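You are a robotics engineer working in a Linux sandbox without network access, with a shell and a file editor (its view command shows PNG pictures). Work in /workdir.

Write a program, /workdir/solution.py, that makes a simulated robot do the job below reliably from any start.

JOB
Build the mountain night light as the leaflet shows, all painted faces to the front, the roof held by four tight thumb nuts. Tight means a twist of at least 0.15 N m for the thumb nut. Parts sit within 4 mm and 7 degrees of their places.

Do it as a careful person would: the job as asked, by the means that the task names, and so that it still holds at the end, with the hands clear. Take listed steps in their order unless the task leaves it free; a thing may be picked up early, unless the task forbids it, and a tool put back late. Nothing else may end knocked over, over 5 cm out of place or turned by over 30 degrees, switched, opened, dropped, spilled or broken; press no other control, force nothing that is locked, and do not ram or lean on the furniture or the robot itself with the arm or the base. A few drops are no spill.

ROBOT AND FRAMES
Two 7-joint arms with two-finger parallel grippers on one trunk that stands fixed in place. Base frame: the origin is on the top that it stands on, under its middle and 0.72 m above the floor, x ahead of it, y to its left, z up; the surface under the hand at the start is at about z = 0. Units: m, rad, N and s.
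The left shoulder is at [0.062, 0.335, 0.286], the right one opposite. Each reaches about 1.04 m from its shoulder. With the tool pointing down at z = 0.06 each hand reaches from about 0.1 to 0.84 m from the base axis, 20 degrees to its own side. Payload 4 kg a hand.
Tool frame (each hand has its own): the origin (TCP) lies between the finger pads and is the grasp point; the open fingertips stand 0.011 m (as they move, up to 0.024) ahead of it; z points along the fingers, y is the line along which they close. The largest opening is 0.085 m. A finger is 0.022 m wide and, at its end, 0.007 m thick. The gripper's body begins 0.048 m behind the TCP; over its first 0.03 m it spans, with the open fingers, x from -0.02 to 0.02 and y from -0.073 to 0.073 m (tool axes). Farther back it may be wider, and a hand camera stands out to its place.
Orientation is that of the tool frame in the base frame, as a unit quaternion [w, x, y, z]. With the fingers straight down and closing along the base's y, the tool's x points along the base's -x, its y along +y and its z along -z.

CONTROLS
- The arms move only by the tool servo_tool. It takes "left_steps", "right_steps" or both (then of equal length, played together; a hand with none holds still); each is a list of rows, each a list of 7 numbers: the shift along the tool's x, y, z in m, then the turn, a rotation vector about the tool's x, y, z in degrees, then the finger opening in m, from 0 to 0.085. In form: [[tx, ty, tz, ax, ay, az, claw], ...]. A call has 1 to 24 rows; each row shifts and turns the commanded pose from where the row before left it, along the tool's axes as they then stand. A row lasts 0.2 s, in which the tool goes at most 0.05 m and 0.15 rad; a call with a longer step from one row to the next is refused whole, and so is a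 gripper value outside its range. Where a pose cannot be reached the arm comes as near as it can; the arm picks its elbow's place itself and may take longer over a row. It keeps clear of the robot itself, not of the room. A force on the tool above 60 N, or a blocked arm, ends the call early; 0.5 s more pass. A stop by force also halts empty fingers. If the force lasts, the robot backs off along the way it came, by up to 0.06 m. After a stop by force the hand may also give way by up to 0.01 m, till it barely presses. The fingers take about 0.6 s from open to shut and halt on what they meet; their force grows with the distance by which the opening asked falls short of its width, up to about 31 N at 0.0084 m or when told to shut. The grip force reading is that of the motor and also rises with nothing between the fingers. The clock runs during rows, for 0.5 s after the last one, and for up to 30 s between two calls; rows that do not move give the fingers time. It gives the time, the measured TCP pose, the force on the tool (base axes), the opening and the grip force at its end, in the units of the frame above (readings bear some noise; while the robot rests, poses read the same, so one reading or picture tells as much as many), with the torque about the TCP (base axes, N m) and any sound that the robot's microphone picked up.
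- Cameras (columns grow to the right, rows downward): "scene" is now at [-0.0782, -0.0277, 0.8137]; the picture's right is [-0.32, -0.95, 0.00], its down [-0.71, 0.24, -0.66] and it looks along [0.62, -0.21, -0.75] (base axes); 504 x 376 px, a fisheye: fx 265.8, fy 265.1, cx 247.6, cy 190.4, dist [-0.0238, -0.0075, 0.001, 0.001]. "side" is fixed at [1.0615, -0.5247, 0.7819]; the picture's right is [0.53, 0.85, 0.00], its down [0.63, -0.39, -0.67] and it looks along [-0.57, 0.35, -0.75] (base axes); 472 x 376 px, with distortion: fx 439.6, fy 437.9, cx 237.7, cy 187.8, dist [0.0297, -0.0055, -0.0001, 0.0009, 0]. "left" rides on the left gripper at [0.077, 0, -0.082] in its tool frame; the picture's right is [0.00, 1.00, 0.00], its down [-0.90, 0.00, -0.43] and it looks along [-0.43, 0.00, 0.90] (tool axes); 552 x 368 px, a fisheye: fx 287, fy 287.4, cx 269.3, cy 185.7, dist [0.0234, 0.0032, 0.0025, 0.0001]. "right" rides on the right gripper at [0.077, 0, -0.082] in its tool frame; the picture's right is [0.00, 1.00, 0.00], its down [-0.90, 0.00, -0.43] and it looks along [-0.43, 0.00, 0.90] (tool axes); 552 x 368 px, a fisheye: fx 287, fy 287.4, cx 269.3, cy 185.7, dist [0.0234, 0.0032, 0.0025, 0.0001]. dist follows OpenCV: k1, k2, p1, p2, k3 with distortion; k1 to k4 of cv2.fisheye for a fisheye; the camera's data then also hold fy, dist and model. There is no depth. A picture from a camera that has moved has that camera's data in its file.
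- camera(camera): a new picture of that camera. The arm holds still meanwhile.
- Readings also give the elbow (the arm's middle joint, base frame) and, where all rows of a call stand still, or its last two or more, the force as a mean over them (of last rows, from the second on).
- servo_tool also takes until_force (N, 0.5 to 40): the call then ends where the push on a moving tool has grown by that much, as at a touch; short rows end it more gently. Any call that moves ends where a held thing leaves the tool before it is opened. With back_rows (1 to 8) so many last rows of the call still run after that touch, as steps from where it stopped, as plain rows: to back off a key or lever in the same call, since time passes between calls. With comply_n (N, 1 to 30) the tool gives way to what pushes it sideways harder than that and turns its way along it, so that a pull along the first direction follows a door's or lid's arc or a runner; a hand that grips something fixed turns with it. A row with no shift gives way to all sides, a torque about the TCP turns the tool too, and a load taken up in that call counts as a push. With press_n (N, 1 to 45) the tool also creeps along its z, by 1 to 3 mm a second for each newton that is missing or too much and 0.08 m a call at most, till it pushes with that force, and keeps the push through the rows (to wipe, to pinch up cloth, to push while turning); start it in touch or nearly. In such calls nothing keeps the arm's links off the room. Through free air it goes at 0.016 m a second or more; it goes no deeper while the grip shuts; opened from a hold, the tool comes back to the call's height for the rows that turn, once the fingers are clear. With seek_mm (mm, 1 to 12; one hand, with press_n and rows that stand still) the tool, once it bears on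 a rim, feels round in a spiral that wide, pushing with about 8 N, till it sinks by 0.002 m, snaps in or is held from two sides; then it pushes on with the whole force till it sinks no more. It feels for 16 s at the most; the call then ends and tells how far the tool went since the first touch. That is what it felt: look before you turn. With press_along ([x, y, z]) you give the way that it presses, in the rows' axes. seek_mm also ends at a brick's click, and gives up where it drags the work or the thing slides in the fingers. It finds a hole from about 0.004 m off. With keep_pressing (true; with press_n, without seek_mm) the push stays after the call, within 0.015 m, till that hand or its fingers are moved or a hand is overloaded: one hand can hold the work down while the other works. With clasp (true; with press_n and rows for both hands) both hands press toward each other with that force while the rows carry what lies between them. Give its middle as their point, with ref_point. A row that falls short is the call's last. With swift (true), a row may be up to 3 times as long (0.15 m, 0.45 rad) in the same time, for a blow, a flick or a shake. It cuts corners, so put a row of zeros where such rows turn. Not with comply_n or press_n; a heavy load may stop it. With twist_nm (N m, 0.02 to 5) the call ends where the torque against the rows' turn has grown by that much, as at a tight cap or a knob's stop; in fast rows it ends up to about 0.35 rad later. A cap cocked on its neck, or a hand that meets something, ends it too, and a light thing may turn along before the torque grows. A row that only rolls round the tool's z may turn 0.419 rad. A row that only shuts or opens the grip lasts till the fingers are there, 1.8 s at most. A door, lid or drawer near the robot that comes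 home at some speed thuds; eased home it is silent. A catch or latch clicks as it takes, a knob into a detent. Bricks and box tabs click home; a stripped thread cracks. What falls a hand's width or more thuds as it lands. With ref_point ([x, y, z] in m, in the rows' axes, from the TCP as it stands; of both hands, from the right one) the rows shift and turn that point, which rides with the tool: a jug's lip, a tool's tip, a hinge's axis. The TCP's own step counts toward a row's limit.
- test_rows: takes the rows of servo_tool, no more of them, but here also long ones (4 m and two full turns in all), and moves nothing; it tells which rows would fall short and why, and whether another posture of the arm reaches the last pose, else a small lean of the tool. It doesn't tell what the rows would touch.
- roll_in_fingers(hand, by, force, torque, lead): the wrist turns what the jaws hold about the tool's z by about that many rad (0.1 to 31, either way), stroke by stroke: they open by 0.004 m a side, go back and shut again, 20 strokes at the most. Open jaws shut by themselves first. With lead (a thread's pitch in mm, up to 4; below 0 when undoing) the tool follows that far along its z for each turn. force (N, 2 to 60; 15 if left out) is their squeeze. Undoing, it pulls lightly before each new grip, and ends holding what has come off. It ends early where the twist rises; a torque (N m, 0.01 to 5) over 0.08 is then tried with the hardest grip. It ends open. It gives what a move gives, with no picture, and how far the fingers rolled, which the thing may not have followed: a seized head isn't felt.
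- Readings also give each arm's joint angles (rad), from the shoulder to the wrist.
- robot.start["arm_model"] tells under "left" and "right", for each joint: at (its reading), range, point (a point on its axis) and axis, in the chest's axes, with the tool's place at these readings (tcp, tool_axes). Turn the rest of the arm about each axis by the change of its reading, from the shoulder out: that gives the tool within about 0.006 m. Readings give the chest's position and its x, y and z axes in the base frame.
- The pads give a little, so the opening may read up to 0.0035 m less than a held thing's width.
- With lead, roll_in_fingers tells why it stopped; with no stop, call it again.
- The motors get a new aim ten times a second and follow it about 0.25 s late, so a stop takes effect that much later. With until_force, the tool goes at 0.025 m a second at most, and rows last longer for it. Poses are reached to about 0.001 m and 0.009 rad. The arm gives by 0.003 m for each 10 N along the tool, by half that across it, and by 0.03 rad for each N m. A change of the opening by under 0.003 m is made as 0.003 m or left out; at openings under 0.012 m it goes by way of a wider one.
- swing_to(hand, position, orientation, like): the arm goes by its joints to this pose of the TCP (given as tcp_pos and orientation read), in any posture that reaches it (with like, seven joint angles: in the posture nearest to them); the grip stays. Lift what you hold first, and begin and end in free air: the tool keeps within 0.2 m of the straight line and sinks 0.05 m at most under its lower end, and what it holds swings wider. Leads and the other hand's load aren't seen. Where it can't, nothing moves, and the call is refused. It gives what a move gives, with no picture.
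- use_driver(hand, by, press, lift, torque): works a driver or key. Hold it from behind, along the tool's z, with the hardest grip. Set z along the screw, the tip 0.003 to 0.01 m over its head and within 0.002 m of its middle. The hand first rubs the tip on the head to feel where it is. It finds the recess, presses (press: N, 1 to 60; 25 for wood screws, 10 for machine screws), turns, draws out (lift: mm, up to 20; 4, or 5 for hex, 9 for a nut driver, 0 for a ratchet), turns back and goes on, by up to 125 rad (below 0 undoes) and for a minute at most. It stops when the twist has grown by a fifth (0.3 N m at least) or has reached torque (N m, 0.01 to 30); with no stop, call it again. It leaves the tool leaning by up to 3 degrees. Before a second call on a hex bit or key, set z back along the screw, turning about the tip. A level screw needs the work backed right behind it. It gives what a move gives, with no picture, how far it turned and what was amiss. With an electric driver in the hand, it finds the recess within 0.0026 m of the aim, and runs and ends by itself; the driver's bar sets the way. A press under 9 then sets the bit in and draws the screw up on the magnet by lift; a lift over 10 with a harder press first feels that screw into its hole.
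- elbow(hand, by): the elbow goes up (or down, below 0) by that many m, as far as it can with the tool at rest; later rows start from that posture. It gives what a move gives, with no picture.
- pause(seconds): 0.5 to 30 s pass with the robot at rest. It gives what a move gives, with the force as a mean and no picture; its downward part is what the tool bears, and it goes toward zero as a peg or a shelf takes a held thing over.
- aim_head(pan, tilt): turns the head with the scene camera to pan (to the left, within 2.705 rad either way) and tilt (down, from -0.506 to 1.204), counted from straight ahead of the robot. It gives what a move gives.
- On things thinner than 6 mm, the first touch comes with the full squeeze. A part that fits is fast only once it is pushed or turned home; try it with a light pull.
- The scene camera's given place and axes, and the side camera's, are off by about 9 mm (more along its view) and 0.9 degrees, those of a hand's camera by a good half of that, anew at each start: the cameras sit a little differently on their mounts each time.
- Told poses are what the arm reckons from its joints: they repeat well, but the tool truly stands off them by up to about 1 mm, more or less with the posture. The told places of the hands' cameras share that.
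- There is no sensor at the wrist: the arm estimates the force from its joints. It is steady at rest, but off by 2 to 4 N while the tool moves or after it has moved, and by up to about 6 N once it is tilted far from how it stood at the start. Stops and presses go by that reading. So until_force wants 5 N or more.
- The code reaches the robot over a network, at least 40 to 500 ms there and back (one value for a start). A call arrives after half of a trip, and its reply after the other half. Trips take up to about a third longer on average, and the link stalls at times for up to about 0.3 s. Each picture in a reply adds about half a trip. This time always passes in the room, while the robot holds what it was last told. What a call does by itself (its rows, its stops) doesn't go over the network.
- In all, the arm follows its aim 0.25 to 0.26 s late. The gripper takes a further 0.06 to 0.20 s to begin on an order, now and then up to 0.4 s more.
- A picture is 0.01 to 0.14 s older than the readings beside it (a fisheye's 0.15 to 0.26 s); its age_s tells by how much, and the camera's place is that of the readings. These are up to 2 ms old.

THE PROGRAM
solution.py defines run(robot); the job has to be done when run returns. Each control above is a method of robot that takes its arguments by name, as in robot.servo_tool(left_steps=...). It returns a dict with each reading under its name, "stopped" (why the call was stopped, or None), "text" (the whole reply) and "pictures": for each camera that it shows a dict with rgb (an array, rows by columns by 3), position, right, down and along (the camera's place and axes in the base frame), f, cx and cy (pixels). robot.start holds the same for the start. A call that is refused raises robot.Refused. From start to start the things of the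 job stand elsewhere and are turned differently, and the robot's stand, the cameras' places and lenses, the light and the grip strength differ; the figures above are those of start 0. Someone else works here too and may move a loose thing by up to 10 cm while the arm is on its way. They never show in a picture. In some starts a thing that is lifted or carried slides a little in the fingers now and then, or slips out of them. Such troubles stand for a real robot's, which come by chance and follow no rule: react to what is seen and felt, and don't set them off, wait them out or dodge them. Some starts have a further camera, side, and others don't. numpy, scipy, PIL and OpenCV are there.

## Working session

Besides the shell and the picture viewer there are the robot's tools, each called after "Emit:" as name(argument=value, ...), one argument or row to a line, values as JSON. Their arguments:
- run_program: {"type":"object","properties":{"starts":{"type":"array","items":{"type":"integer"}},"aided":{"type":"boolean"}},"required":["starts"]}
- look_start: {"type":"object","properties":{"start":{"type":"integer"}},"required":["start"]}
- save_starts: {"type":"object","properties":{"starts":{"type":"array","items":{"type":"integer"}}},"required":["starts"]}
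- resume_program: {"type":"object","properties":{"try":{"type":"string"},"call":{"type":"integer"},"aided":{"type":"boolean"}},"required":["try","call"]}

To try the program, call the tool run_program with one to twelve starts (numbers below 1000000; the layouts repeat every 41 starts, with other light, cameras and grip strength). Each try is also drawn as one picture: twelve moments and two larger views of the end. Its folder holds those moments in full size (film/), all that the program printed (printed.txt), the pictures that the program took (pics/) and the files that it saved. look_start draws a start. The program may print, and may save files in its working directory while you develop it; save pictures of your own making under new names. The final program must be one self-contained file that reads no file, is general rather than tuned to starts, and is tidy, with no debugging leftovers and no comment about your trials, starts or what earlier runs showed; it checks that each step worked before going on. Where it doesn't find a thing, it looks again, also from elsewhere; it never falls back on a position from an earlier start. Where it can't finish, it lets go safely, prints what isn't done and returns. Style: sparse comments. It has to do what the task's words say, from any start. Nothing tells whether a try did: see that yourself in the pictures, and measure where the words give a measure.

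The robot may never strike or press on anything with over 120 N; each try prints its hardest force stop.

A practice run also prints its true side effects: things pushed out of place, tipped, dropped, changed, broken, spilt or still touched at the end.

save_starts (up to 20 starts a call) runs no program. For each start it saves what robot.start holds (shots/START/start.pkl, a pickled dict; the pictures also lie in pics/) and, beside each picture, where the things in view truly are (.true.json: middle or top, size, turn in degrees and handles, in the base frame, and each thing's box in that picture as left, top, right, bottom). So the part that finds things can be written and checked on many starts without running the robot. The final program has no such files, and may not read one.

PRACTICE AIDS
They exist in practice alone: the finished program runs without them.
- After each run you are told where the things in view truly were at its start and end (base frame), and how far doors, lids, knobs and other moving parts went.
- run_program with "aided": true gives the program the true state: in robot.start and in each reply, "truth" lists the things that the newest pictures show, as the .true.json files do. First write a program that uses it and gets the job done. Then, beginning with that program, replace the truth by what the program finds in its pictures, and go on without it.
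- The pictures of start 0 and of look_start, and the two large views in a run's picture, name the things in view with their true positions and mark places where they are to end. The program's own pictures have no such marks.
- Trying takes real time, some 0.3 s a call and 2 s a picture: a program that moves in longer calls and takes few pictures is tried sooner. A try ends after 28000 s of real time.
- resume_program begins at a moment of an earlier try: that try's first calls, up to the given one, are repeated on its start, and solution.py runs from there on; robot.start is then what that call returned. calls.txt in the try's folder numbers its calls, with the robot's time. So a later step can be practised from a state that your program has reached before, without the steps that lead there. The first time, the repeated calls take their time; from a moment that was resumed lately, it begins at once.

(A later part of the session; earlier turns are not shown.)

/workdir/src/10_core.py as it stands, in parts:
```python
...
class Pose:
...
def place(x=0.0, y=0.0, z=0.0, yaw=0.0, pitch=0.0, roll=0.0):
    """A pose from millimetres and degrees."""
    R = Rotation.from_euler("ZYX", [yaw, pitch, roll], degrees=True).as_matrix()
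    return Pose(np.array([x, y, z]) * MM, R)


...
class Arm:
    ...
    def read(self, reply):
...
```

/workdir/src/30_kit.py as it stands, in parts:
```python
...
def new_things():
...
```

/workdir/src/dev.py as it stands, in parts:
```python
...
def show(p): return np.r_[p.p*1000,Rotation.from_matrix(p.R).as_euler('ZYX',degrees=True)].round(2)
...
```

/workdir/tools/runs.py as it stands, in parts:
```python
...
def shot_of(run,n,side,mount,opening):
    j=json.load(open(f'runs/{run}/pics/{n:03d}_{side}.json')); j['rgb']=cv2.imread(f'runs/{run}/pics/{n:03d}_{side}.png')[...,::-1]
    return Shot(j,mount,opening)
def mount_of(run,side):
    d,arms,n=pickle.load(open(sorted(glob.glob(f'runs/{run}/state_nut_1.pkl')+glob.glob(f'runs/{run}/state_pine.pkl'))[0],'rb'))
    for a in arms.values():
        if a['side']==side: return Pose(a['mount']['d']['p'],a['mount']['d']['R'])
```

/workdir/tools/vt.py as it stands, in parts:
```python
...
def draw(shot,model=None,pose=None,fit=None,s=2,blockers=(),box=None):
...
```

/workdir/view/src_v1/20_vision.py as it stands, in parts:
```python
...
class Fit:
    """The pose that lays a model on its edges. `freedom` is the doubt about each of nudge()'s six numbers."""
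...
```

```bash
cd /workdir; cat runs/009_start10/log.txt; cat runs/009_start10/trace.txt | cut -c1-330 | sed -n 1,90p
```

```text
[198 300s] == nut 1
[210 313s]   search nut 0.8 [ 191.08 -119.8   -11.67    0.      0.      0.  ] 0.99 [32 63] [32 64]
[210 313s]   search nut 0.8 [ 246.61 -119.77  -11.67    0.      0.      0.  ] 0.97 [32 61] [32 64]
[210 313s]   search nut 0.65 [ 135.15 -120.05  -11.67    0.      0.      0.  ] 1.0 [25 60] [25 60]
[210 313s]   search nut 0.59 [ 292.71 -139.6   -11.67    0.      0.      0.  ] 0.85 [32 39] [32 52]
[210 313s]   search nut 0.35 [-184.54  -20.82  -11.67    0.      0.      0.  ] 0.21 [ 0 20] [32 64]
[210 313s]   search nut 0.34 [-293.64  -61.22  -11.67    0.      0.      0.  ] 0.27 [ 0 25] [32 62]
[210 313s]   search nut 0.34 [  38.25 -122.16  -11.67    0.      0.      0.  ] 0.24 [ 0 23] [32 64]
[210 313s]   search nut 0.33 [-183.58   -7.75  -11.67    0.      0.      0.  ] 0.22 [12  9] [32 64]
[210 313s]   search nut 0.3 [-295.25   -7.52  -11.67    0.      0.      0.  ] 0.19 [10  8] [32 64]
[210 313s]   search nut 0.3 [-293.38  -21.81  -11.67    0.      0.      0.  ] 0.23 [ 0 22] [32 64]
[213 318s]   refit nut [-0.06 -0.2  -0.02  0.    0.    0.  ] 1.0 48 [0.09 0.08 0.3  0.   0.   0.  ]
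[213 318s]   chose [  0.    0.   12.8   0.    0.  180. ] 0.0
[217 325s]   gripped [-0.05 -0.69 -0.92 -0.16  0.14  0.45] 22.7 31.0 [ 1.7 -0.9  1.6]
[219 326s]   reference 
[223 333s]   refit roof [-0.63  0.25 -0.7   0.15  0.    0.  ] 0.61 192 [0.08 0.06 0.13 0.   0.   0.05]
[227 338s]    above [-0.26  0.14 12.91] F [ 0.1 -2.1  0.4] T [0.42, -0.07, 0.11] w 22.7 j7 -0.68 (np.float64(13.27), np.float64(0.06), 16)  
[230 342s]    wound back [ 0.22 -0.16 12.96] F [-2.7  0.3 -1.4] T [0.15, -0.37, 0.07] w 22.7 j7 0.68 (np.float64(13.11), np.float64(-0.12), 16)  
[231 343s]    again [-0.53  0.39 15.07] F [-2.2 -0.2 -0.3] T [0.23, -0.28, 0.05] w 22.7 j7 0.68   
[234 347s]    touch True [ 0.88 -0.15  8.37] F [ 0.5 -1.2 -1. ] T [0.3, -0.31, 0.02] w 22.7 j7 0.67 (np.float64(11.09), np.float64(1.76), 15)  
[235 348s]    pressed [0.38 0.41 9.47] F [ 0.5 -1.2 -0.8] T [0.3, -0.3, 0.03] w 22.7 j7 0.67   
[236 350s]    turned [-0.54  1.39  7.67] F [-0.4 -3.4 -4.1] T [0.71, -0.1, -0.13] w 22.7 j7 -0.33   
[237 352s]    turned [-1.18  2.05  7.37] F [-3.1 -0.3 -2.4] T [0.28, -0.39, 0.0] w 22.7 j7 -1.35   
[238 354s]    turned [-1.02  2.74  7.57] F [-3.1  2.1 -0.8] T [0.19, -0.04, 0.1] w 22.7 j7 -2.71   
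[240 356s]    end [-0.43  2.61  6.34] F [-4.3  1.8 -2.2] T [0.16, -0.24, 0.06] w 22.7 j7 -2.7 (np.float64(6.02), np.float64(2.49), 16)  
[243 359s]    opened [0.95 0.59 6.34] F [-1.4 -1.8 -1.4] T [0.31, -0.25, -0.05] w 30.8 j7 -2.71 (np.float64(4.78), np.float64(2.5), 16)  
[245 365s]    regripped [-1.11  0.64  8.17] F [-3.1 -2.5 -1.3] T [0.46, -0.04, -0.07] w 22.7 j7 0.62   
[246 373s]    stroke [0.86 2.37 8.57] F [-4.6  2.8  0.2] T [0.22, -0.08, 0.08] w 22.7 j7 -2.73   
[249 376s]    opened [2.3  3.6  7.24] F [-1.2 -0.8  0.4] T [0.2, -0.21, 0.05] w 31.3 j7 -2.73 (np.float64(5.53), np.float64(-0.5), 2)  
[251 383s]    regripped [0.04 1.14 6.67] F [ 0.7 -0.9  1.2] T [0.57, -0.12, 0.08] w 22.4 j7 0.61   
[252 388s]    stroke [0.03 2.14 6.37] F [-4.4  0.2 -1.1] T [0.41, -0.18, -0.16] w 22.4 j7 -2.73   
[255 390s]    opened [0.47 0.79 3.38] F [-0.4 -2.  -1.5] T [0.47, 0.05, 0.0] w 31.6 j7 -2.73 (np.float64(3.3), np.float64(2.65), 16)  
[257 397s]    regripped [-0.88  0.92  4.97] F [-3.7 -1.6  1.3] T [0.25, -0.1, -0.01] w 22.7 j7 0.59   
[258 402s]    stroke [0.56 3.6  5.17] F [-5.3  1.1  1.5] T [0.2, -0.19, -0.01] w 22.7 j7 -2.7   
[261 405s]    opened [1.97 3.68 4.03] F [-0.5 -2.8 -1.7] T [0.48, -0.08, -0.05] w 30.8 j7 -2.7 (np.float64(3.96), np.float64(1.71), 3)  
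[262 475s]    roll_in_fingers {'stopped': None, 't': 474.7, 'fingers rolled': 14.992, 'strokes': 6, 'pictures': {}}
[264 476s]    rolled [ 5.43 11.87  2.04] F [ 0.3 -0.5 -0.3] T [0.25, 0.03, -0.02] w 34.8 j7 -2.56 (np.float64(-3.34), np.float64(-0.16), 3)  
[265 511s]    roll_in_fingers {'stopped': 'the twist at the wrist rose to the torque asked for', 't': 510.6, 'fingers rolled': 2.025, 'strokes': 4, 'pictures': {}}
[267 512s]    rolled [ 3.95 12.01  1.7 ] F [ 0.1 -0.2 -1. ] T [0.07, -0.03, -0.04] w 34.3 j7 -1.24 (np.float64(7.47), np.float64(-4.14), 5)  
[271 516s]   refit roof [ 0.02 -2.39  0.5  -2.91  0.    0.  ] 0.25 175 [0.05 0.2  0.16 0.   0.   0.06]
[271 516s] == nut 2
[274 521s]   refit nut [ 0.12 -0.25 -0.03  0.    0.    0.  ] 0.98 48 [0.09 0.09 0.3  0.   0.   0.  ]
[274 521s]   chose [  0.    0.   12.8   0.    0.  180. ] 0.0
[278 529s]   gripped [ 0.23 -0.06  0.27 -0.04 -0.01 -0.11] 22.7 30.9 [-2.  -0.6  1.1]
[280 530s]   reference 
[284 536s]   refit roof [ 0.11  4.57 -0.08 -2.95  0.    0.  ] 0.4 119 [0.15 0.22 0.26 0.   0.   0.06]
[284 536s] Traceback (most recent call last):
  File "solution.py", line 977, in run
    dump_state(b,name); log('==',name); step()
                                        ~~~~^^
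  File "solution.py", line 868, in <lambda>
    yield f"nut {i + 1}", lambda: self.set_nut(rod)
                                  ~~~~~~~~~~~~^^^^^
  File "solution.py", line 851, in set_nut
    raise Trouble("the roof is not where it was")
<run_path>.Trouble: the roof is not where it was

[284 536s] real 956.94
199 301.9 servo_tool {'right_steps': 7} [0.2665, -0.2038, 0.2667] [0.4, 0.3, 0.6] [0.04, -0.03, -0.04] 0.0259 0.1 [0.002, -0.326, -0.501, 2.244, -0.066, 0.941, -0.379] None ["right joints allow a turn about the tool's z of: [2.967, -5.411]"]
200 303.2 pause {'seconds': 0.5} [0.2675, -0.2036, 0.2667] [-0.7, -0.1, 0.8] [0.06, -0.18, -0.03] 0.0259 0.0 [0.002, -0.318, -0.499, 2.239, -0.065, 0.944, -0.379] None []
201 303.2 camera {'camera': 'right'} None None None None None None None 
202 305.4 servo_tool {'right_steps': 5} [0.447, -0.1878, 0.2654] [-0.8, -1.7, -0.9] [0.19, -0.22, -0.04] 0.0259 0.0 [-0.04, 0.162, -0.513, 1.881, 0.216, 0.888, -0.489] None ["right joints allow a turn about the tool's z of: [2.618, -4.538]"]
203 306.7 pause {'seconds': 0.5} [0.4462, -0.1879, 0.2656] [-0.9, -1.7, -0.9] [0.19, -0.22, -0.03] 0.0259 0.0 [-0.04, 0.159, -0.513, 1.885, 0.216, 0.887, -0.489] None []
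204 306.7 camera {'camera': 'right'} None None None None None None None 
205 308.6 servo_tool {'right_steps': 4} [0.6055, -0.1721, 0.2653] [-1.3, -0.5, -0.8] [0.12, -0.25, -0.03] 0.0259 0.2 [0.028, 0.518, -0.464, 1.395, 0.356, 1.051, -0.466] None ["right joints allow a turn about the tool's z of: [3.665, -4.014]"]
206 309.8 pause {'seconds': 0.5} [0.6047, -0.1726, 0.2653] [-0.4, -0.2, 0.0] [0.05, -0.07, 0.0] 0.0259 0.1 [0.028, 0.513, -0.463, 1.403, 0.358, 1.042, -0.469] None []
207 309.8 camera {'camera': 'right'} None None None None None None None 
208 311.7 servo_tool {'right_steps': 4} [0.7444, -0.1604, 0.2656] [-1.2, -0.5, 0.2] [0.14, -0.28, -0.01] 0.0259 0.0 [0.134, 0.871, -0.4, 0.726, 0.386, 1.34, -0.316] None ["right joints allow a turn about the tool's z of: [2.967, -3.491]"]
209 312.9 pause {'seconds': 0.5} [0.744, -0.1607, 0.2658] [-1.3, -0.8, 0.3] [0.22, -0.28, -0.04] 0.0259 0.0 [0.133, 0.866, -0.4, 0.74, 0.386, 1.328, -0.319] None []
210 312.9 camera {'camera': 'right'} None None None None None None None 
211 316.7 servo_tool {'right_steps': 5} [0.5957, -0.2753, 0.2113] [0.2, -1.6, -0.3] [0.36, 0.02, -0.01] 0.0259 0.1 [-0.154, 0.663, -0.466, 1.299, 0.298, 1.243, -0.23] None ["right joints allow a turn about the tool's z of: [3.665, -3.84]"]
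212 318.0 pause {'seconds': 0.5} [0.5956, -0.2754, 0.2115] [-0.4, -1.4, 0.3] [0.33, -0.1, -0.03] 0.0259 0.0 [-0.154, 0.665, -0.466, 1.295, 0.298, 1.248, -0.229] None []
213 318.0 camera {'camera': 'right'} None None None None None None None 
214 320.3 servo_tool {'right_steps': 6} [0.6728, -0.2678, 0.0637] [0.0, -0.7, 2.0] [0.15, 0.02, -0.05] 0.0365 0.1 [-0.08, 0.995, -0.403, 1.129, 0.384, 1.086, -0.241] None ["right joints allow a turn about the tool's z of: [3.491, -3.665]"]
215 321.2 servo_tool {'right_steps': 1} [0.6718, -0.2684, 0.0542] [-1.1, -0.8, 0.6] [0.21, -0.12, 0.06] 0.0359 0.0 [-0.08, 1.004, -0.398, 1.14, 0.386, 1.066, -0.243] None ["right joints allow a turn about the tool's z of: [3.491, -3.665]"]
216 322.7 servo_tool {'right_steps': 4, 'until_force': 9} [0.6719, -0.2678, 0.0345] [0.3, -0.8, -0.3] [0.23, 0.08, 0.02] 0.0359 0.1 [-0.075, 1.031, -0.387, 1.15, 0.391, 1.03, -0.25] None ["right joints allow a turn about the tool's z of: [3.491, -3.665]"]
217 325.0 servo_tool {'right_steps': 3} [0.6716, -0.2676, 0.0357] [1.7, -0.9, 1.6] [0.26, -0.01, -0.08] 0.0227 31.0 [-0.082, 1.03, -0.394, 1.152, 0.387, 1.028, -0.243] None ["right joints allow a turn about the tool's z of: [3.491, -3.665]"]
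218 326.3 pause {'seconds': 0.5} [0.6715, -0.2676, 0.0357] [1.8, -0.7, 2.1] [0.28, -0.03, -0.08] 0.0227 30.6 [-0.084, 1.03, -0.394, 1.152, 0.386, 1.028, -0.243] None []
219 326.3 camera {'camera': 'right'} None None None None None None None 
220 327.9 servo_tool {'right_steps': 3} [0.6715, -0.268, 0.0594] [-1.3, -0.3, -0.9] [0.13, -0.29, -0.09] 0.0227 31.3 [-0.084, 0.998, -0.4, 1.136, 0.374, 1.075, -0.232] None ["right joints allow a turn about the tool's z of: [3.491, -3.665]"]
221 331.6 servo_tool {'right_steps': 11} [0.4456, -0.1103, 0.2067] [-1.3, -2.4, 1.1] [0.54, -0.26, 0.01] 0.0227 31.1 [0.173, 0.469, -0.501, 1.653, 0.25, 1.084, -0.654] None ["right joints allow a turn about the tool's z of: [3.665, -4.538]"]
222 332.9 pause {'seconds': 0.5} [0.4456, -0.1103, 0.2063] [-1.2, -2.4, 0.9] [0.53, -0.24, 0.01] 0.0227 31.0 [0.173, 0.469, -0.501, 1.655, 0.25, 1.082, -0.656] None []
223 332.9 camera {'camera': 'right'} None None None None None None None 
224 335.0 servo_tool {'right_steps': 5} [0.4438, -0.1099, 0.1861] [-2.1, -1.2, -1.1] [0.33, -0.38, 0.04] 0.0227 30.5 [0.185, 0.492, -0.49, 1.693, 0.265, 1.025, -0.672] None ["right joints allow a turn about the tool's z of: [3.665, -4.538]"]
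225 336.3 servo_tool {'right_steps': 2} [0.4438, -0.1098, 0.1797] [0.0, -2.0, 0.3] [0.41, -0.07, 0.11] 0.0227 30.6 [0.187, 0.501, -0.485, 1.703, 0.269, 1.005, -0.675] None ["right joints allow a turn about the tool's z of: [3.665, -4.538]"]
226 337.5 pause {'seconds': 0.5} [0.4439, -0.1098, 0.18] [0.1, -2.1, 0.4] [0.42, -0.07, 0.11] 0.0227 31.1 [0.187, 0.501, -0.485, 1.703, 0.269, 1.007, -0.675] None []
227 337.5 camera {'camera': 'right'} None None None None None None None 
228 340.9 servo_tool {'right_steps': 5} [0.443, -0.1098, 0.18] [-2.6, 0.2, -1.4] [0.16, -0.36, 0.06] 0.0227 30.9 [-0.22, 0.906, -1.398, 1.693, 0.915, 1.358, 0.677] None ["right joints allow a turn about the tool's z of: [5.585, -2.618]"]
229 342.1 pause {'seconds': 0.5} [0.4429, -0.1099, 0.18] [-2.7, 0.3, -1.4] [0.15, -0.37, 0.07] 0.0227 30.9 [-0.22, 0.906, -1.398, 1.693, 0.915, 1.358, 0.677] None []
230 342.1 camera {'camera': 'right'} None None None None None None None 
231 343.4 servo_tool {'right_steps': 1} [0.4428, -0.1098, 0.1808] [-2.2, -0.2, -0.3] [0.23, -0.28, 0.05] 0.0227 30.6 [-0.22, 0.904, -1.398, 1.691, 0.913, 1.36, 0.677] None ["right joints allow a turn about the tool's z of: [5.585, -2.618]"]
232 345.7 servo_tool {'right_steps': 17, 'until_force': 5} [0.4438, -0.1098, 0.1752] [-1.7, -1.8, -1.2] [0.5, -0.2, 0.04] 0.0227 30.8 [-0.218, 0.911, -1.389, 1.698, 0.922, 1.349, 0.675] stopped in row 8 (right hand): the force on the tool changed by as much as was asked; the commanded pose now lies on the row's line, as far alon
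233 346.9 pause {'seconds': 0.5} [0.4437, -0.1097, 0.1752] [0.5, -1.2, -1.0] [0.3, -0.31, 0.02] 0.0227 31.0 [-0.216, 0.908, -1.389, 1.702, 0.923, 1.346, 0.67] None []
234 346.9 camera {'camera': 'right'} None None None None None None None 
235 348.2 servo_tool {'right_steps': 1} [0.4437, -0.1097, 0.1752] [0.5, -1.2, -0.8] [0.3, -0.3, 0.03] 0.0227 31.2 [-0.216, 0.908, -1.389, 1.702, 0.923, 1.346, 0.67] None ["right joints allow a turn about the tool's z of: [5.585, -2.618]"]
236 350.1 servo_tool {'right_steps': 5} [0.4427, -0.1088, 0.1734] [-0.4, -3.4, -4.1] [0.71, -0.1, -0.13] 0.0227 30.9 [0.421, 0.464, -0.145, 1.723, 0.08, 0.963, -0.326] None ["right joints allow a turn about the tool's z of: [3.84, -4.363]"]
237 352.0 servo_tool {'right_steps': 5} [0.442, -0.1082, 0.1731] [-3.1, -0.3, -2.4] [0.28, -0.39, 0.0] 0.0227 30.9 [1.237, 0.677, 1.152, 1.754, -0.67, 1.169, -1.354] None ["right joints allow a turn about the tool's z of: [2.094, -6.109]"]
238 354.2 servo_tool {'right_steps': 5} [0.4421, -0.1075, 0.1733] [-3.1, 2.1, -0.8] [0.19, -0.04, 0.1] 0.0227 30.9 [1.326, 1.145, 1.782, 1.758, -1.11, 1.681, -2.705] None ["right joints allow a turn about the tool's z of: [0.349, -6.283]"]
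239 355.5 pause {'seconds': 0.5} [0.4417, -0.1082, 0.1733] [-4.3, 1.8, -2.2] [0.16, -0.24, 0.06] 0.0227 30.6 [1.326, 1.145, 1.782, 1.759, -1.108, 1.679, -2.704] None []
240 355.5 camera {'camera': 'right'} None None None None None None None 
241 357.4 servo_tool {'right_steps': 3} [0.4435, -0.1097, 0.1732] [-1.5, -1.7, -1.5] [0.31, -0.27, -0.04] 0.0308 0.2 [1.321, 1.145, 1.782, 1.758, -1.108, 1.679, -2.709] None ["right joints allow a turn about the tool's z of: [0.349, -6.283]"]
242 358.6 pause {'seconds': 0.5} [0.4435, -0.1097, 0.1732] [-1.4, -1.8, -1.4] [0.31, -0.25, -0.05] 0.0308 0.0 [1.321, 1.145, 1.782, 1.758, -1.108, 1.679, -2.709] None []
243 358.6 camera {'camera': 'right'} None None None None None None None 
244 363.7 servo_tool {'right_steps': 14} [0.4431, -0.1092, 0.1728] [-1.9, -0.1, -1.3] [0.1, -0.2, -0.09] 0.0308 0.0 [-0.223, 0.983, -1.477, 1.703, 0.995, 1.419, 0.618] None ["right joints allow a turn about the tool's z of: [5.585, -2.618]"]
245 365.2 servo_tool {'right_steps': 3} [0.4422, -0.1096, 0.1739] [-3.1, -2.5, -1.3] [0.46, -0.04, -0.07] 0.0227 30.6 [-0.225, 0.981, -1.478, 1.703, 0.991, 1.419, 0.618] None ["right joints allow a turn about the tool's z of: [5.585, -2.618]"]
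246 372.7 servo_tool {'right_steps': 14, 'twist_nm': 0.25} [0.444, -0.1077, 0.1743] [-4.6, 2.8, 0.2] [0.22, -0.08, 0.08] 0.0227 31.1 [1.328, 1.101, 1.735, 1.758, -1.086, 1.63, -2.728] None ["right joints allow a turn about the tool's z of: [0.349, -6.283]"]
247 375.1 servo_tool {'right_steps': 3} [0.4445, -0.1067, 0.1741] [-1.2, -0.9, 0.4] [0.2, -0.23, 0.04] 0.0313 0.0 [1.33, 1.101, 1.737, 1.759, -1.087, 1.627, -2.733] None ["right joints allow a turn about the tool's z of: [0.349, -6.283]"]
248 376.3 pause {'seconds': 0.5} [0.4444, -0.1067, 0.174] [-1.2, -0.8, 0.4] [0.2, -0.21, 0.05] 0.0313 0.0 [1.33, 1.101, 1.737, 1.759, -1.087, 1.627, -2.733] None []
249 376.3 camera {'camera': 'right'} None None None None None None None 
250 381.3 servo_tool {'right_steps': 14} [0.4433, -0.1097, 0.1721] [-1.0, -1.6, 0.2] [0.33, -0.1, 0.07] 0.0316 0.0 [-0.223, 0.986, -1.48, 1.707, 1.002, 1.419, 0.611] None ["right joints allow a turn about the tool's z of: [5.585, -2.618]"]
251 382.9 servo_tool {'right_steps': 3} [0.4433, -0.109, 0.1724] [0.7, -0.9, 1.2] [0.57, -0.12, 0.08] 0.0224 31.1 [-0.22, 0.984, -1.477, 1.707, 1.0, 1.419, 0.609] None ["right joints allow a turn about the tool's z of: [5.585, -2.618]"]
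252 387.6 servo_tool {'right_steps': 14, 'twist_nm': 0.25} [0.4432, -0.108, 0.1721] [-4.4, 0.2, -1.1] [0.41, -0.18, -0.16] 0.0224 30.7 [1.332, 1.103, 1.733, 1.766, -1.087, 1.621, -2.731] None ["right joints allow a turn about the tool's z of: [0.349, -6.283]"]
253 389.1 servo_tool {'right_steps': 3} [0.443, -0.1097, 0.1704] [-0.4, -2.3, -1.2] [0.51, 0.06, 0.0] 0.0316 0.1 [1.33, 1.108, 1.73, 1.761, -1.08, 1.623, -2.735] None ["right joints allow a turn about the tool's z of: [0.349, -6.283]"]
254 390.3 pause {'seconds': 0.5} [0.443, -0.1097, 0.1703] [-0.4, -2.0, -1.5] [0.47, 0.05, 0.0] 0.0316 0.0 [1.328, 1.108, 1.73, 1.761, -1.08, 1.623, -2.733] None []
255 390.3 camera {'camera': 'right'} None None None None None None None 
256 395.3 servo_tool {'right_steps': 14} [0.4435, -0.1093, 0.1711] [-1.1, 1.1, -0.1] [-0.12, -0.14, -0.01] 0.0316 0.1 [-0.223, 1.012, -1.51, 1.709, 1.028, 1.445, 0.59] None ["right joints allow a turn about the tool's z of: [5.585, -2.618]"]
257 397.1 servo_tool {'right_steps': 3} [0.4424, -0.1093, 0.1707] [-3.7, -1.6, 1.3] [0.25, -0.1, -0.01] 0.0227 30.4 [-0.22, 1.012, -1.506, 1.707, 1.025, 1.447, 0.588] None ["right joints allow a turn about the tool's z of: [5.585, -2.618]"]
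258 402.2 servo_tool {'right_steps': 14, 'twist_nm': 0.25} [0.4436, -0.1065, 0.1709] [-5.3, 1.1, 1.5] [0.2, -0.19, -0.01] 0.0227 30.8 [1.325, 1.166, 1.799, 1.768, -1.134, 1.691, -2.7] None ["right joints allow a turn about the tool's z of: [0.349, -6.283]"]
259 404.2 servo_tool {'right_steps': 3} [0.444, -0.1066, 0.1713] [-0.3, -2.7, -1.8] [0.46, -0.06, -0.06] 0.0308 0.1 [1.323, 1.164, 1.798, 1.763, -1.133, 1.693, -2.704] None ["right joints allow a turn about the tool's z of: [0.349, -6.283]"]
260 405.4 pause {'seconds': 0.5} [0.444, -0.1066, 0.1712] [-0.5, -2.8, -1.7] [0.48, -0.08, -0.05] 0.0308 0.1 [1.323, 1.164, 1.798, 1.763, -1.133, 1.693, -2.704] None []
261 405.4 camera {'camera': 'right'} None None None None None None None 
262 474.7 roll_in_fingers {'hand': 'right', 'by': 15, 'force': 15, 'torque': 0.22, 'lead': 1} [0.447, -0.0987, 0.1691] [0.3, -0.5, -0.5] [0.25, 0.03, -0.02] 0.0348 0.1 [1.129, 0.609, 0.918, 1.719, -0.527, 1.089, -2.559] None ['fingers rolled: 14.992', 'strokes: 6']
263 475.9 pause {'seconds': 0.5} [0.447, -0.0987, 0.1691] [0.3, -0.5, -0.3] [0.25, 0.03, -0.02] 0.0348 0.0 [1.129, 0.609, 0.918, 1.719, -0.527, 1.089, -2.559] None []
264 475.9 camera {'camera': 'right'} None None None None None None None 
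265 510.6 roll_in_fingers {'hand': 'right', 'by': 15, 'force': 15, 'torque': 0.22, 'lead': 1} [0.4467, -0.0986, 0.1688] [0.1, -0.2, -1.0] [0.06, -0.02, -0.04] 0.0343 0.0 [0.899, 0.513, 0.527, 1.714, -0.288, 0.998, -1.244] the twist at the wrist rose to the torque asked for ['fingers rolled: 2.025', 'strokes: 4', 'stopped: the tw
266 511.9 pause {'seconds': 0.5} [0.4467, -0.0986, 0.1688] [0.1, -0.2, -1.0] [0.07, -0.03, -0.04] 0.0343 0.0 [0.899, 0.513, 0.527, 1.714, -0.288, 0.998, -1.244] None []
267 511.9 camera {'camera': 'right'} None None None None None None None 
268 513.6 servo_tool {'right_steps': 3} [0.4468, -0.0986, 0.1688] [0.0, 0.0, -0.9] [0.04, -0.03, -0.04] 0.0343 0.1 [0.899, 0.513, 0.527, 1.714, -0.288, 0.998, -1.244] None ["right joints allow a turn about the tool's z of: [2.618, -5.585]"]
269 514.9 servo_tool {'right_steps': 3} [0.4471, -0.0985, 0.1989] [-2.5, 0.9, 0.9] [-0.07, -0.34, -0.08] 0.0343 0.1 [0.909, 0.473, 0.541, 1.667, -0.258, 1.08, -1.267] None ["right joints allow a turn about the tool's z of: [2.618, -5.585]"]
270 516.1 pause {'seconds': 0.5} [0.4472, -0.0987, 0.1984] [-2.6, 1.0, 0.8] [-0.1, -0.35, -0.08] 0.0343 0.0 [0.909, 0.475, 0.541, 1.667, -0.258, 1.079, -1.267] None []
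271 516.1 camera {'camera': 'right'} None None None None None None None 
272 519.8 servo_tool {'right_steps': 9} [0.6508, -0.2691, 0.212] [-1.8, -2.0, -0.4] [0.29, -0.32, -0.05] 0.0343 0.1 [0.222, 0.754, 0.262, 1.059, -0.183, 1.346, 0.105] None ["right joints allow a turn about the tool's z of: [3.491, -3.316]"]
273 521.0 pause {'seconds': 0.5} [0.6508, -0.2692, 0.2119] [-1.8, -2.2, -0.7] [0.32, -0.32, -0.05] 0.0343 0.1 [0.222, 0.754, 0.262, 1.059, -0.183, 1.346, 0.103] None []
274 521.0 camera {'camera': 'right'} None None None None None None None 
275 524.2 servo_tool {'right_steps': 6} [0.7285, -0.264, 0.0635] [-1.1, -1.3, -1.1] [0.23, -0.14, -0.1] 0.0343 0.0 [0.185, 1.101, 0.26, 0.817, -0.243, 1.246, 0.103] None ["right joints allow a turn about the tool's z of: [3.316, -3.316]"]
276 525.1 servo_tool {'right_steps': 1} [0.7278, -0.2642, 0.055] [-2.3, -0.5, -0.6] [0.11, -0.23, -0.06] 0.0343 0.1 [0.185, 1.108, 0.257, 0.827, -0.243, 1.227, 0.105] None ["right joints allow a turn about the tool's z of: [3.316, -3.316]"]
277 526.9 servo_tool {'right_steps': 5, 'until_force': 9} [0.7279, -0.263, 0.0348] [-2.0, -0.9, 1.0] [0.2, -0.41, -0.01] 0.0343 0.0 [0.187, 1.134, 0.253, 0.841, -0.246, 1.19, 0.105] None ["right joints allow a turn about the tool's z of: [3.491, -3.316]"]
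278 528.6 servo_tool {'right_steps': 3} [0.7278, -0.263, 0.0345] [-2.0, -0.6, 1.1] [0.18, -0.4, -0.01] 0.0227 30.9 [0.187, 1.134, 0.253, 0.841, -0.246, 1.189, 0.105] None ["right joints allow a turn about the tool's z of: [3.491, -3.316]"]
279 529.8 pause {'seconds': 0.5} [0.7278, -0.263, 0.0345] [-2.0, -0.8, 1.1] [0.21, -0.41, 0.0] 0.0227 30.8 [0.187, 1.134, 0.253, 0.841, -0.246, 1.189, 0.105] None []
280 529.8 camera {'camera': 'right'} None None None None None None None 
281 531.7 servo_tool {'right_steps': 3} [0.7276, -0.2629, 0.059] [-0.1, 0.4, -1.4] [0.03, -0.05, -0.07] 0.0227 31.0 [0.187, 1.105, 0.255, 0.824, -0.239, 1.236, 0.099] None ["right joints allow a turn about the tool's z of: [3.316, -3.316]"]
282 534.6 servo_tool {'right_steps': 10} [0.5991, -0.0947, 0.206] [0.5, -1.9, 0.8] [0.36, 0.06, -0.1] 0.0227 30.9 [0.543, 0.747, 0.281, 1.096, -0.194, 1.323, -0.195] None ["right joints allow a turn about the tool's z of: [3.316, -3.665]"]
283 535.8 pause {'seconds': 0.5} [0.5994, -0.0951, 0.2056] [0.5, -1.6, 0.7] [0.3, 0.08, -0.11] 0.0227 30.9 [0.543, 0.747, 0.281, 1.094, -0.194, 1.323, -0.195] None []
284 535.8 camera {'camera': 'right'} None None None None None None None 
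```

View /workdir/runs/009_start10/film.png

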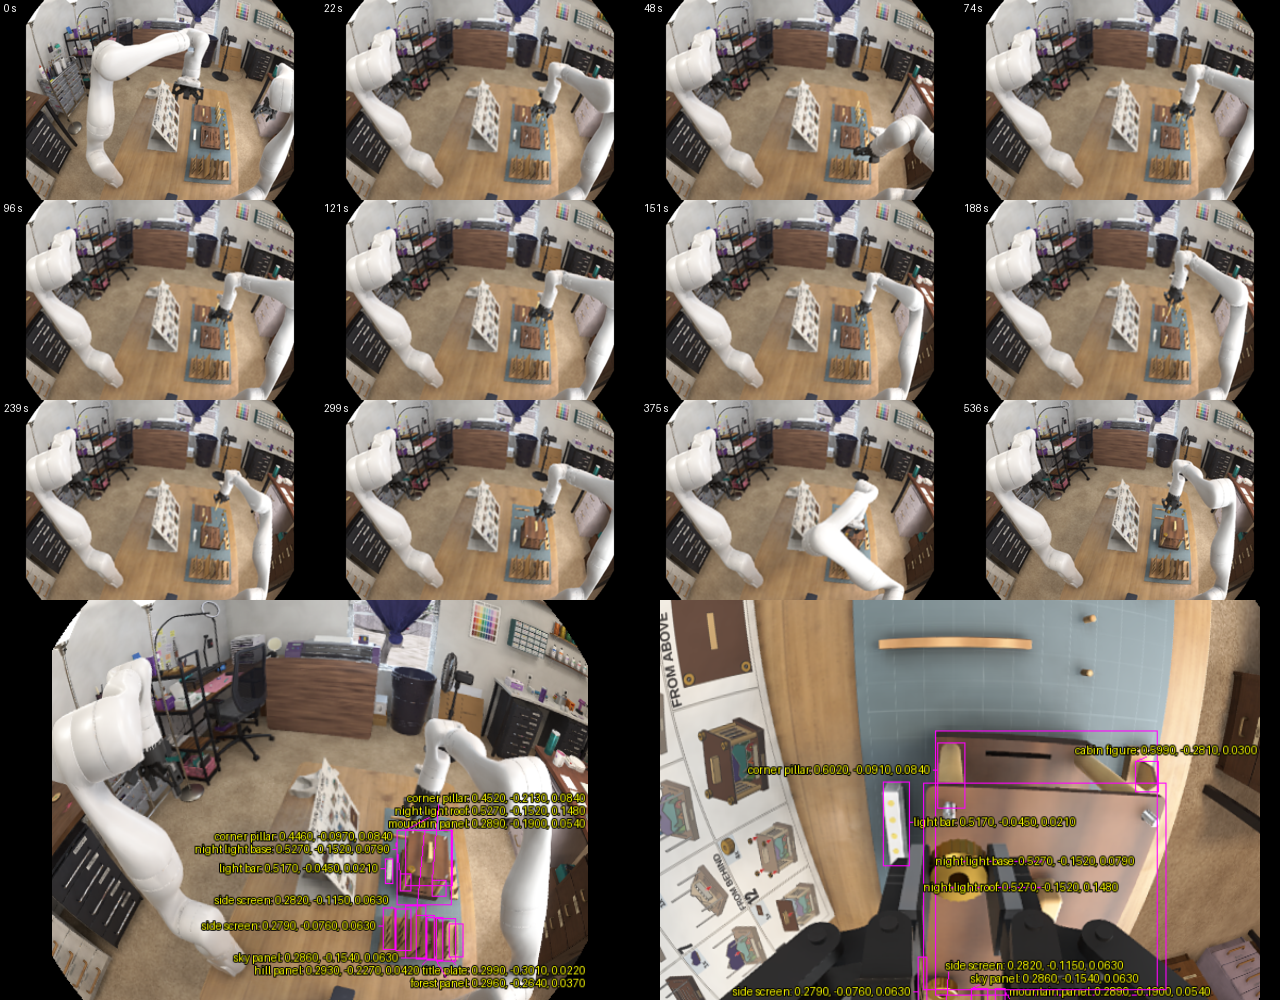

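```bash
cd /workdir; ls runs/009_start10/pics | grep png | tail -30; cat tools/runs.py tools/vt.py; sed -n 262,267p runs/009_start10/calls.txt; grep -E "^(262|265|232) " runs/009_start10/trace.txt
```

```text
235_right.png
238_right.png
241_right.png
244_right.png
247_right.png
251_right.png
257_right.png
261_right.png
266_right.png
269_right.png
273_right.png
280_right.png
283_right.png
290_right.png
296_right.png
303_right.png
307_right.png
311_right.png
315_right.png
318_right.png
324_right.png
328_right.png
exec(open('tools/vt.py').read())
import json
def shot_of(run,n,side,mount,opening):
    j=json.load(open(f'runs/{run}/pics/{n:03d}_{side}.json')); j['rgb']=cv2.imread(f'runs/{run}/pics/{n:03d}_{side}.png')[...,::-1]
    return Shot(j,mount,opening)
def mount_of(run,side):
    d,arms,n=pickle.load(open(sorted(glob.glob(f'runs/{run}/state_nut_1.pkl')+glob.glob(f'runs/{run}/state_pine.pkl'))[0],'rb'))
    for a in arms.values():
        if a['side']==side: return Pose(a['mount']['d']['p'],a['mount']['d']['R'])
import sys,pickle,time,glob; sys.path.insert(0,'tools')
import cam
from cam import sheet,save,grid
import numpy as np
np.set_printoptions(suppress=True,precision=2,linewidth=170)
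for f in sorted(glob.glob('src/[1-4]*.py')): exec(compile(open(f).read(),f,'exec'))
def show(p): return np.r_[p.p*1000,Rotation.from_matrix(p.R).as_euler('ZYX',degrees=True)].round(2)
def draw(shot,model=None,pose=None,fit=None,s=2,blockers=(),box=None):
    im=cv2.resize(shot.rgb.astype(np.uint8),None,fx=s,fy=s,interpolation=cv2.INTER_CUBIC)
    def dot(uv,c):
        for u in uv:
            u=(u+.5)*s-.5
            if abs(u).max()<1e4: cv2.circle(im,(int(round(u[0]*16)),int(round(u[1]*16))),10,c,-1,cv2.LINE_AA,4)
    if model is not None:
        for e in model:
            w=pose(e.points); ok=shot.sees(w,blockers); dot(shot.project(w[ok]),(0,255,0)); dot(shot.project(w[~ok]),(0,0,255))
    if fit is not None:
        for m in fit.matches:
            if m.shot is shot: dot(m.uv,(255,0,0))
    if box: im=im[box[1]*s:box[3]*s,box[0]*s:box[2]*s]
    return im
def flat(shot,pose,xr,yr,res=0.3,step=10):
    X,Y=np.meshgrid(np.arange(xr[0],xr[1],res),np.arange(yr[1],yr[0],-res))
    uv=shot.project(pose(np.dstack([X,Y,0*X])*MM)).astype(np.float32)
    im=cv2.remap(shot.rgb.astype(np.uint8),uv[...,0],uv[...,1],cv2.INTER_CUBIC)
    return grid(im,np.array(xr)*MM,np.array(yr)*MM,res*MM,step*MM) if step else im
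262 474.7 s roll_in_fingers
263 475.9 s pause
264 476.1 s camera
265 510.6 s roll_in_fingers
266 511.9 s pause
267 512.1 s camera
232 345.7 servo_tool {'right_steps': 17, 'until_force': 5} [0.4438, -0.1098, 0.1752] [-1.7, -1.8, -1.2] [0.5, -0.2, 0.04] 0.0227 30.8 [-0.218, 0.911, -1.389, 1.698, 0.922, 1.349, 0.675] stopped in row 8 (right hand): the force on the tool changed by as much as was asked; the commanded pose now lies on the row's line, as far along as the tool got ["right joints allow a turn about the tool's z of: [5.585, -2.618]", "stopped in row 8 (right hand): the force on the tool changed by as much as was asked; the commanded pose now lies on the row's line, as far along as the tool got"]
262 474.7 roll_in_fingers {'hand': 'right', 'by': 15, 'force': 15, 'torque': 0.22, 'lead': 1} [0.447, -0.0987, 0.1691] [0.3, -0.5, -0.5] [0.25, 0.03, -0.02] 0.0348 0.1 [1.129, 0.609, 0.918, 1.719, -0.527, 1.089, -2.559] None ['fingers rolled: 14.992', 'strokes: 6']
265 510.6 roll_in_fingers {'hand': 'right', 'by': 15, 'force': 15, 'torque': 0.22, 'lead': 1} [0.4467, -0.0986, 0.1688] [0.1, -0.2, -1.0] [0.06, -0.02, -0.04] 0.0343 0.0 [0.899, 0.513, 0.527, 1.714, -0.288, 0.998, -1.244] the twist at the wrist rose to the torque asked for ['fingers rolled: 2.025', 'strokes: 4', 'stopped: the twist at the wrist rose to the torque asked for']
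```

```bash
cd /workdir; python3 - <<'E'
import cv2,numpy as np
ims=[]
for n in (257,261,266,269,273,280,283,290,296,303,307,311):
    im=cv2.imread(f'runs/009_start10/pics/{n}_right.png')[110:290,170:370]
    im=cv2.resize(im,None,fx=2,fy=2,interpolation=cv2.INTER_CUBIC); cv2.putText(im,str(n),(5,20),0,0.7,(0,255,255),2); ims.append(im)
cv2.imwrite('view/a.png',np.vstack([np.hstack(ims[i:i+4]) for i in (0,4,8)]))
E
```

```text
(no output)
```

View /workdir/view/a.png

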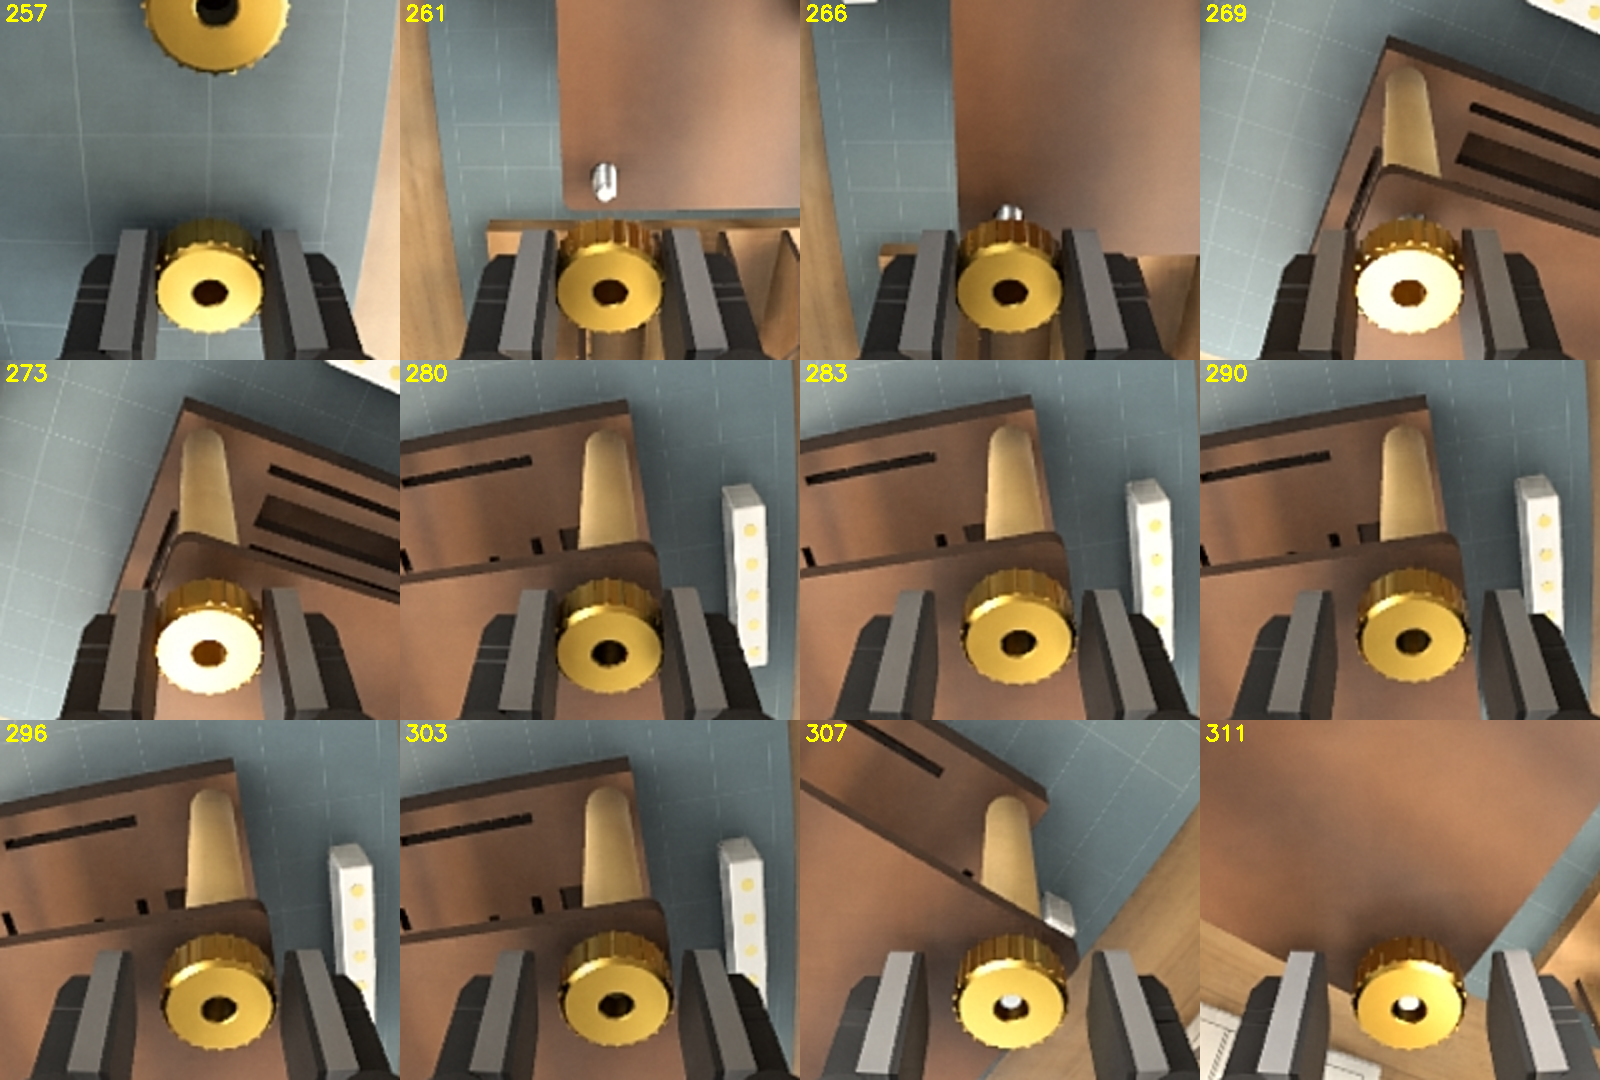

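```bash
cd /workdir; cat > /tmp/a.py <<'E'
exec(open('tools/runs.py').read())
run='009_start10'; mount=mount_of(run,'right')
d,arms,n=pickle.load(open(f'runs/{run}/state_nut_1.pkl','rb'))
r=d['things']['roof']['d']['pose']['d']; P=Pose(r['p'],r['R']); print(show(P))
roof=new_things()['roof']
ims=[]
for n,op,g in ((261,22.7,P),(266,22.7,P),(315,34,place(527,-152,138.6,2)),(328,22.7,place(527,-152,138.6,2))):
    s=shot_of(run,n,'right',mount,op)
    print(show(s.tool))
    f=Fit([s],roof.model,g,(2,2,.3,0,0,1))
    print(n,show(f.pose),f.good,f.expected)
    ims.append(draw(s,roof.model,f.pose,f,s=2)[:,200:950])
cv2.imwrite('view/a.png',np.vstack([np.hstack(ims[:2]),np.hstack(ims[2:])])[...,::-1])
E
python3 /tmp/a.py; cat runs/009_start10/pics/261_right.json | head -c 1500
```

```text
[ 527.23 -160.63  138.71    5.32    0.      0.  ]
[ 444.74 -110.49  205.38    5.28    0.06  180.  ]
261 [ 526.62 -160.45  137.99    5.38    0.      0.  ] [64  5  0  3  0 51] [115  12   0  12   0  61]
[ 443.09 -110.02  178.64    5.29    0.03  179.99]
266 [ 527.76 -160.61  138.97    5.42    0.      0.  ] [66  3  0  5  0 16] [111  12   0  12   0  55]
[446.44 -97.99 197.15 -55.79  -0.41 179.65]
315 [ 526.35 -152.19  138.68    2.46    0.      0.  ] [71  0  5  8  0 53] [118  12  12  12   0  54]
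[598.75 -95.28 204.37   5.17  -0.02 179.97]
328 [ 526.37 -152.46  138.4     2.5     0.      0.  ] [51  0  5  0  7  0] [75  0 12  0 12  0]
{"position": [0.5215, -0.1034, 0.2873], "right": [0.092, -0.9958, -0.0], "down": [-0.8983, -0.0829, 0.4314], "along": [-0.4295, -0.0397, -0.9022], "f": 287.0, "cx": 269.3, "cy": 185.7, "fy": 287.4, "dist": [0.0234, 0.0032, 0.0025, 0.0001], "model": "fisheye", "age_s": 0.214}
```

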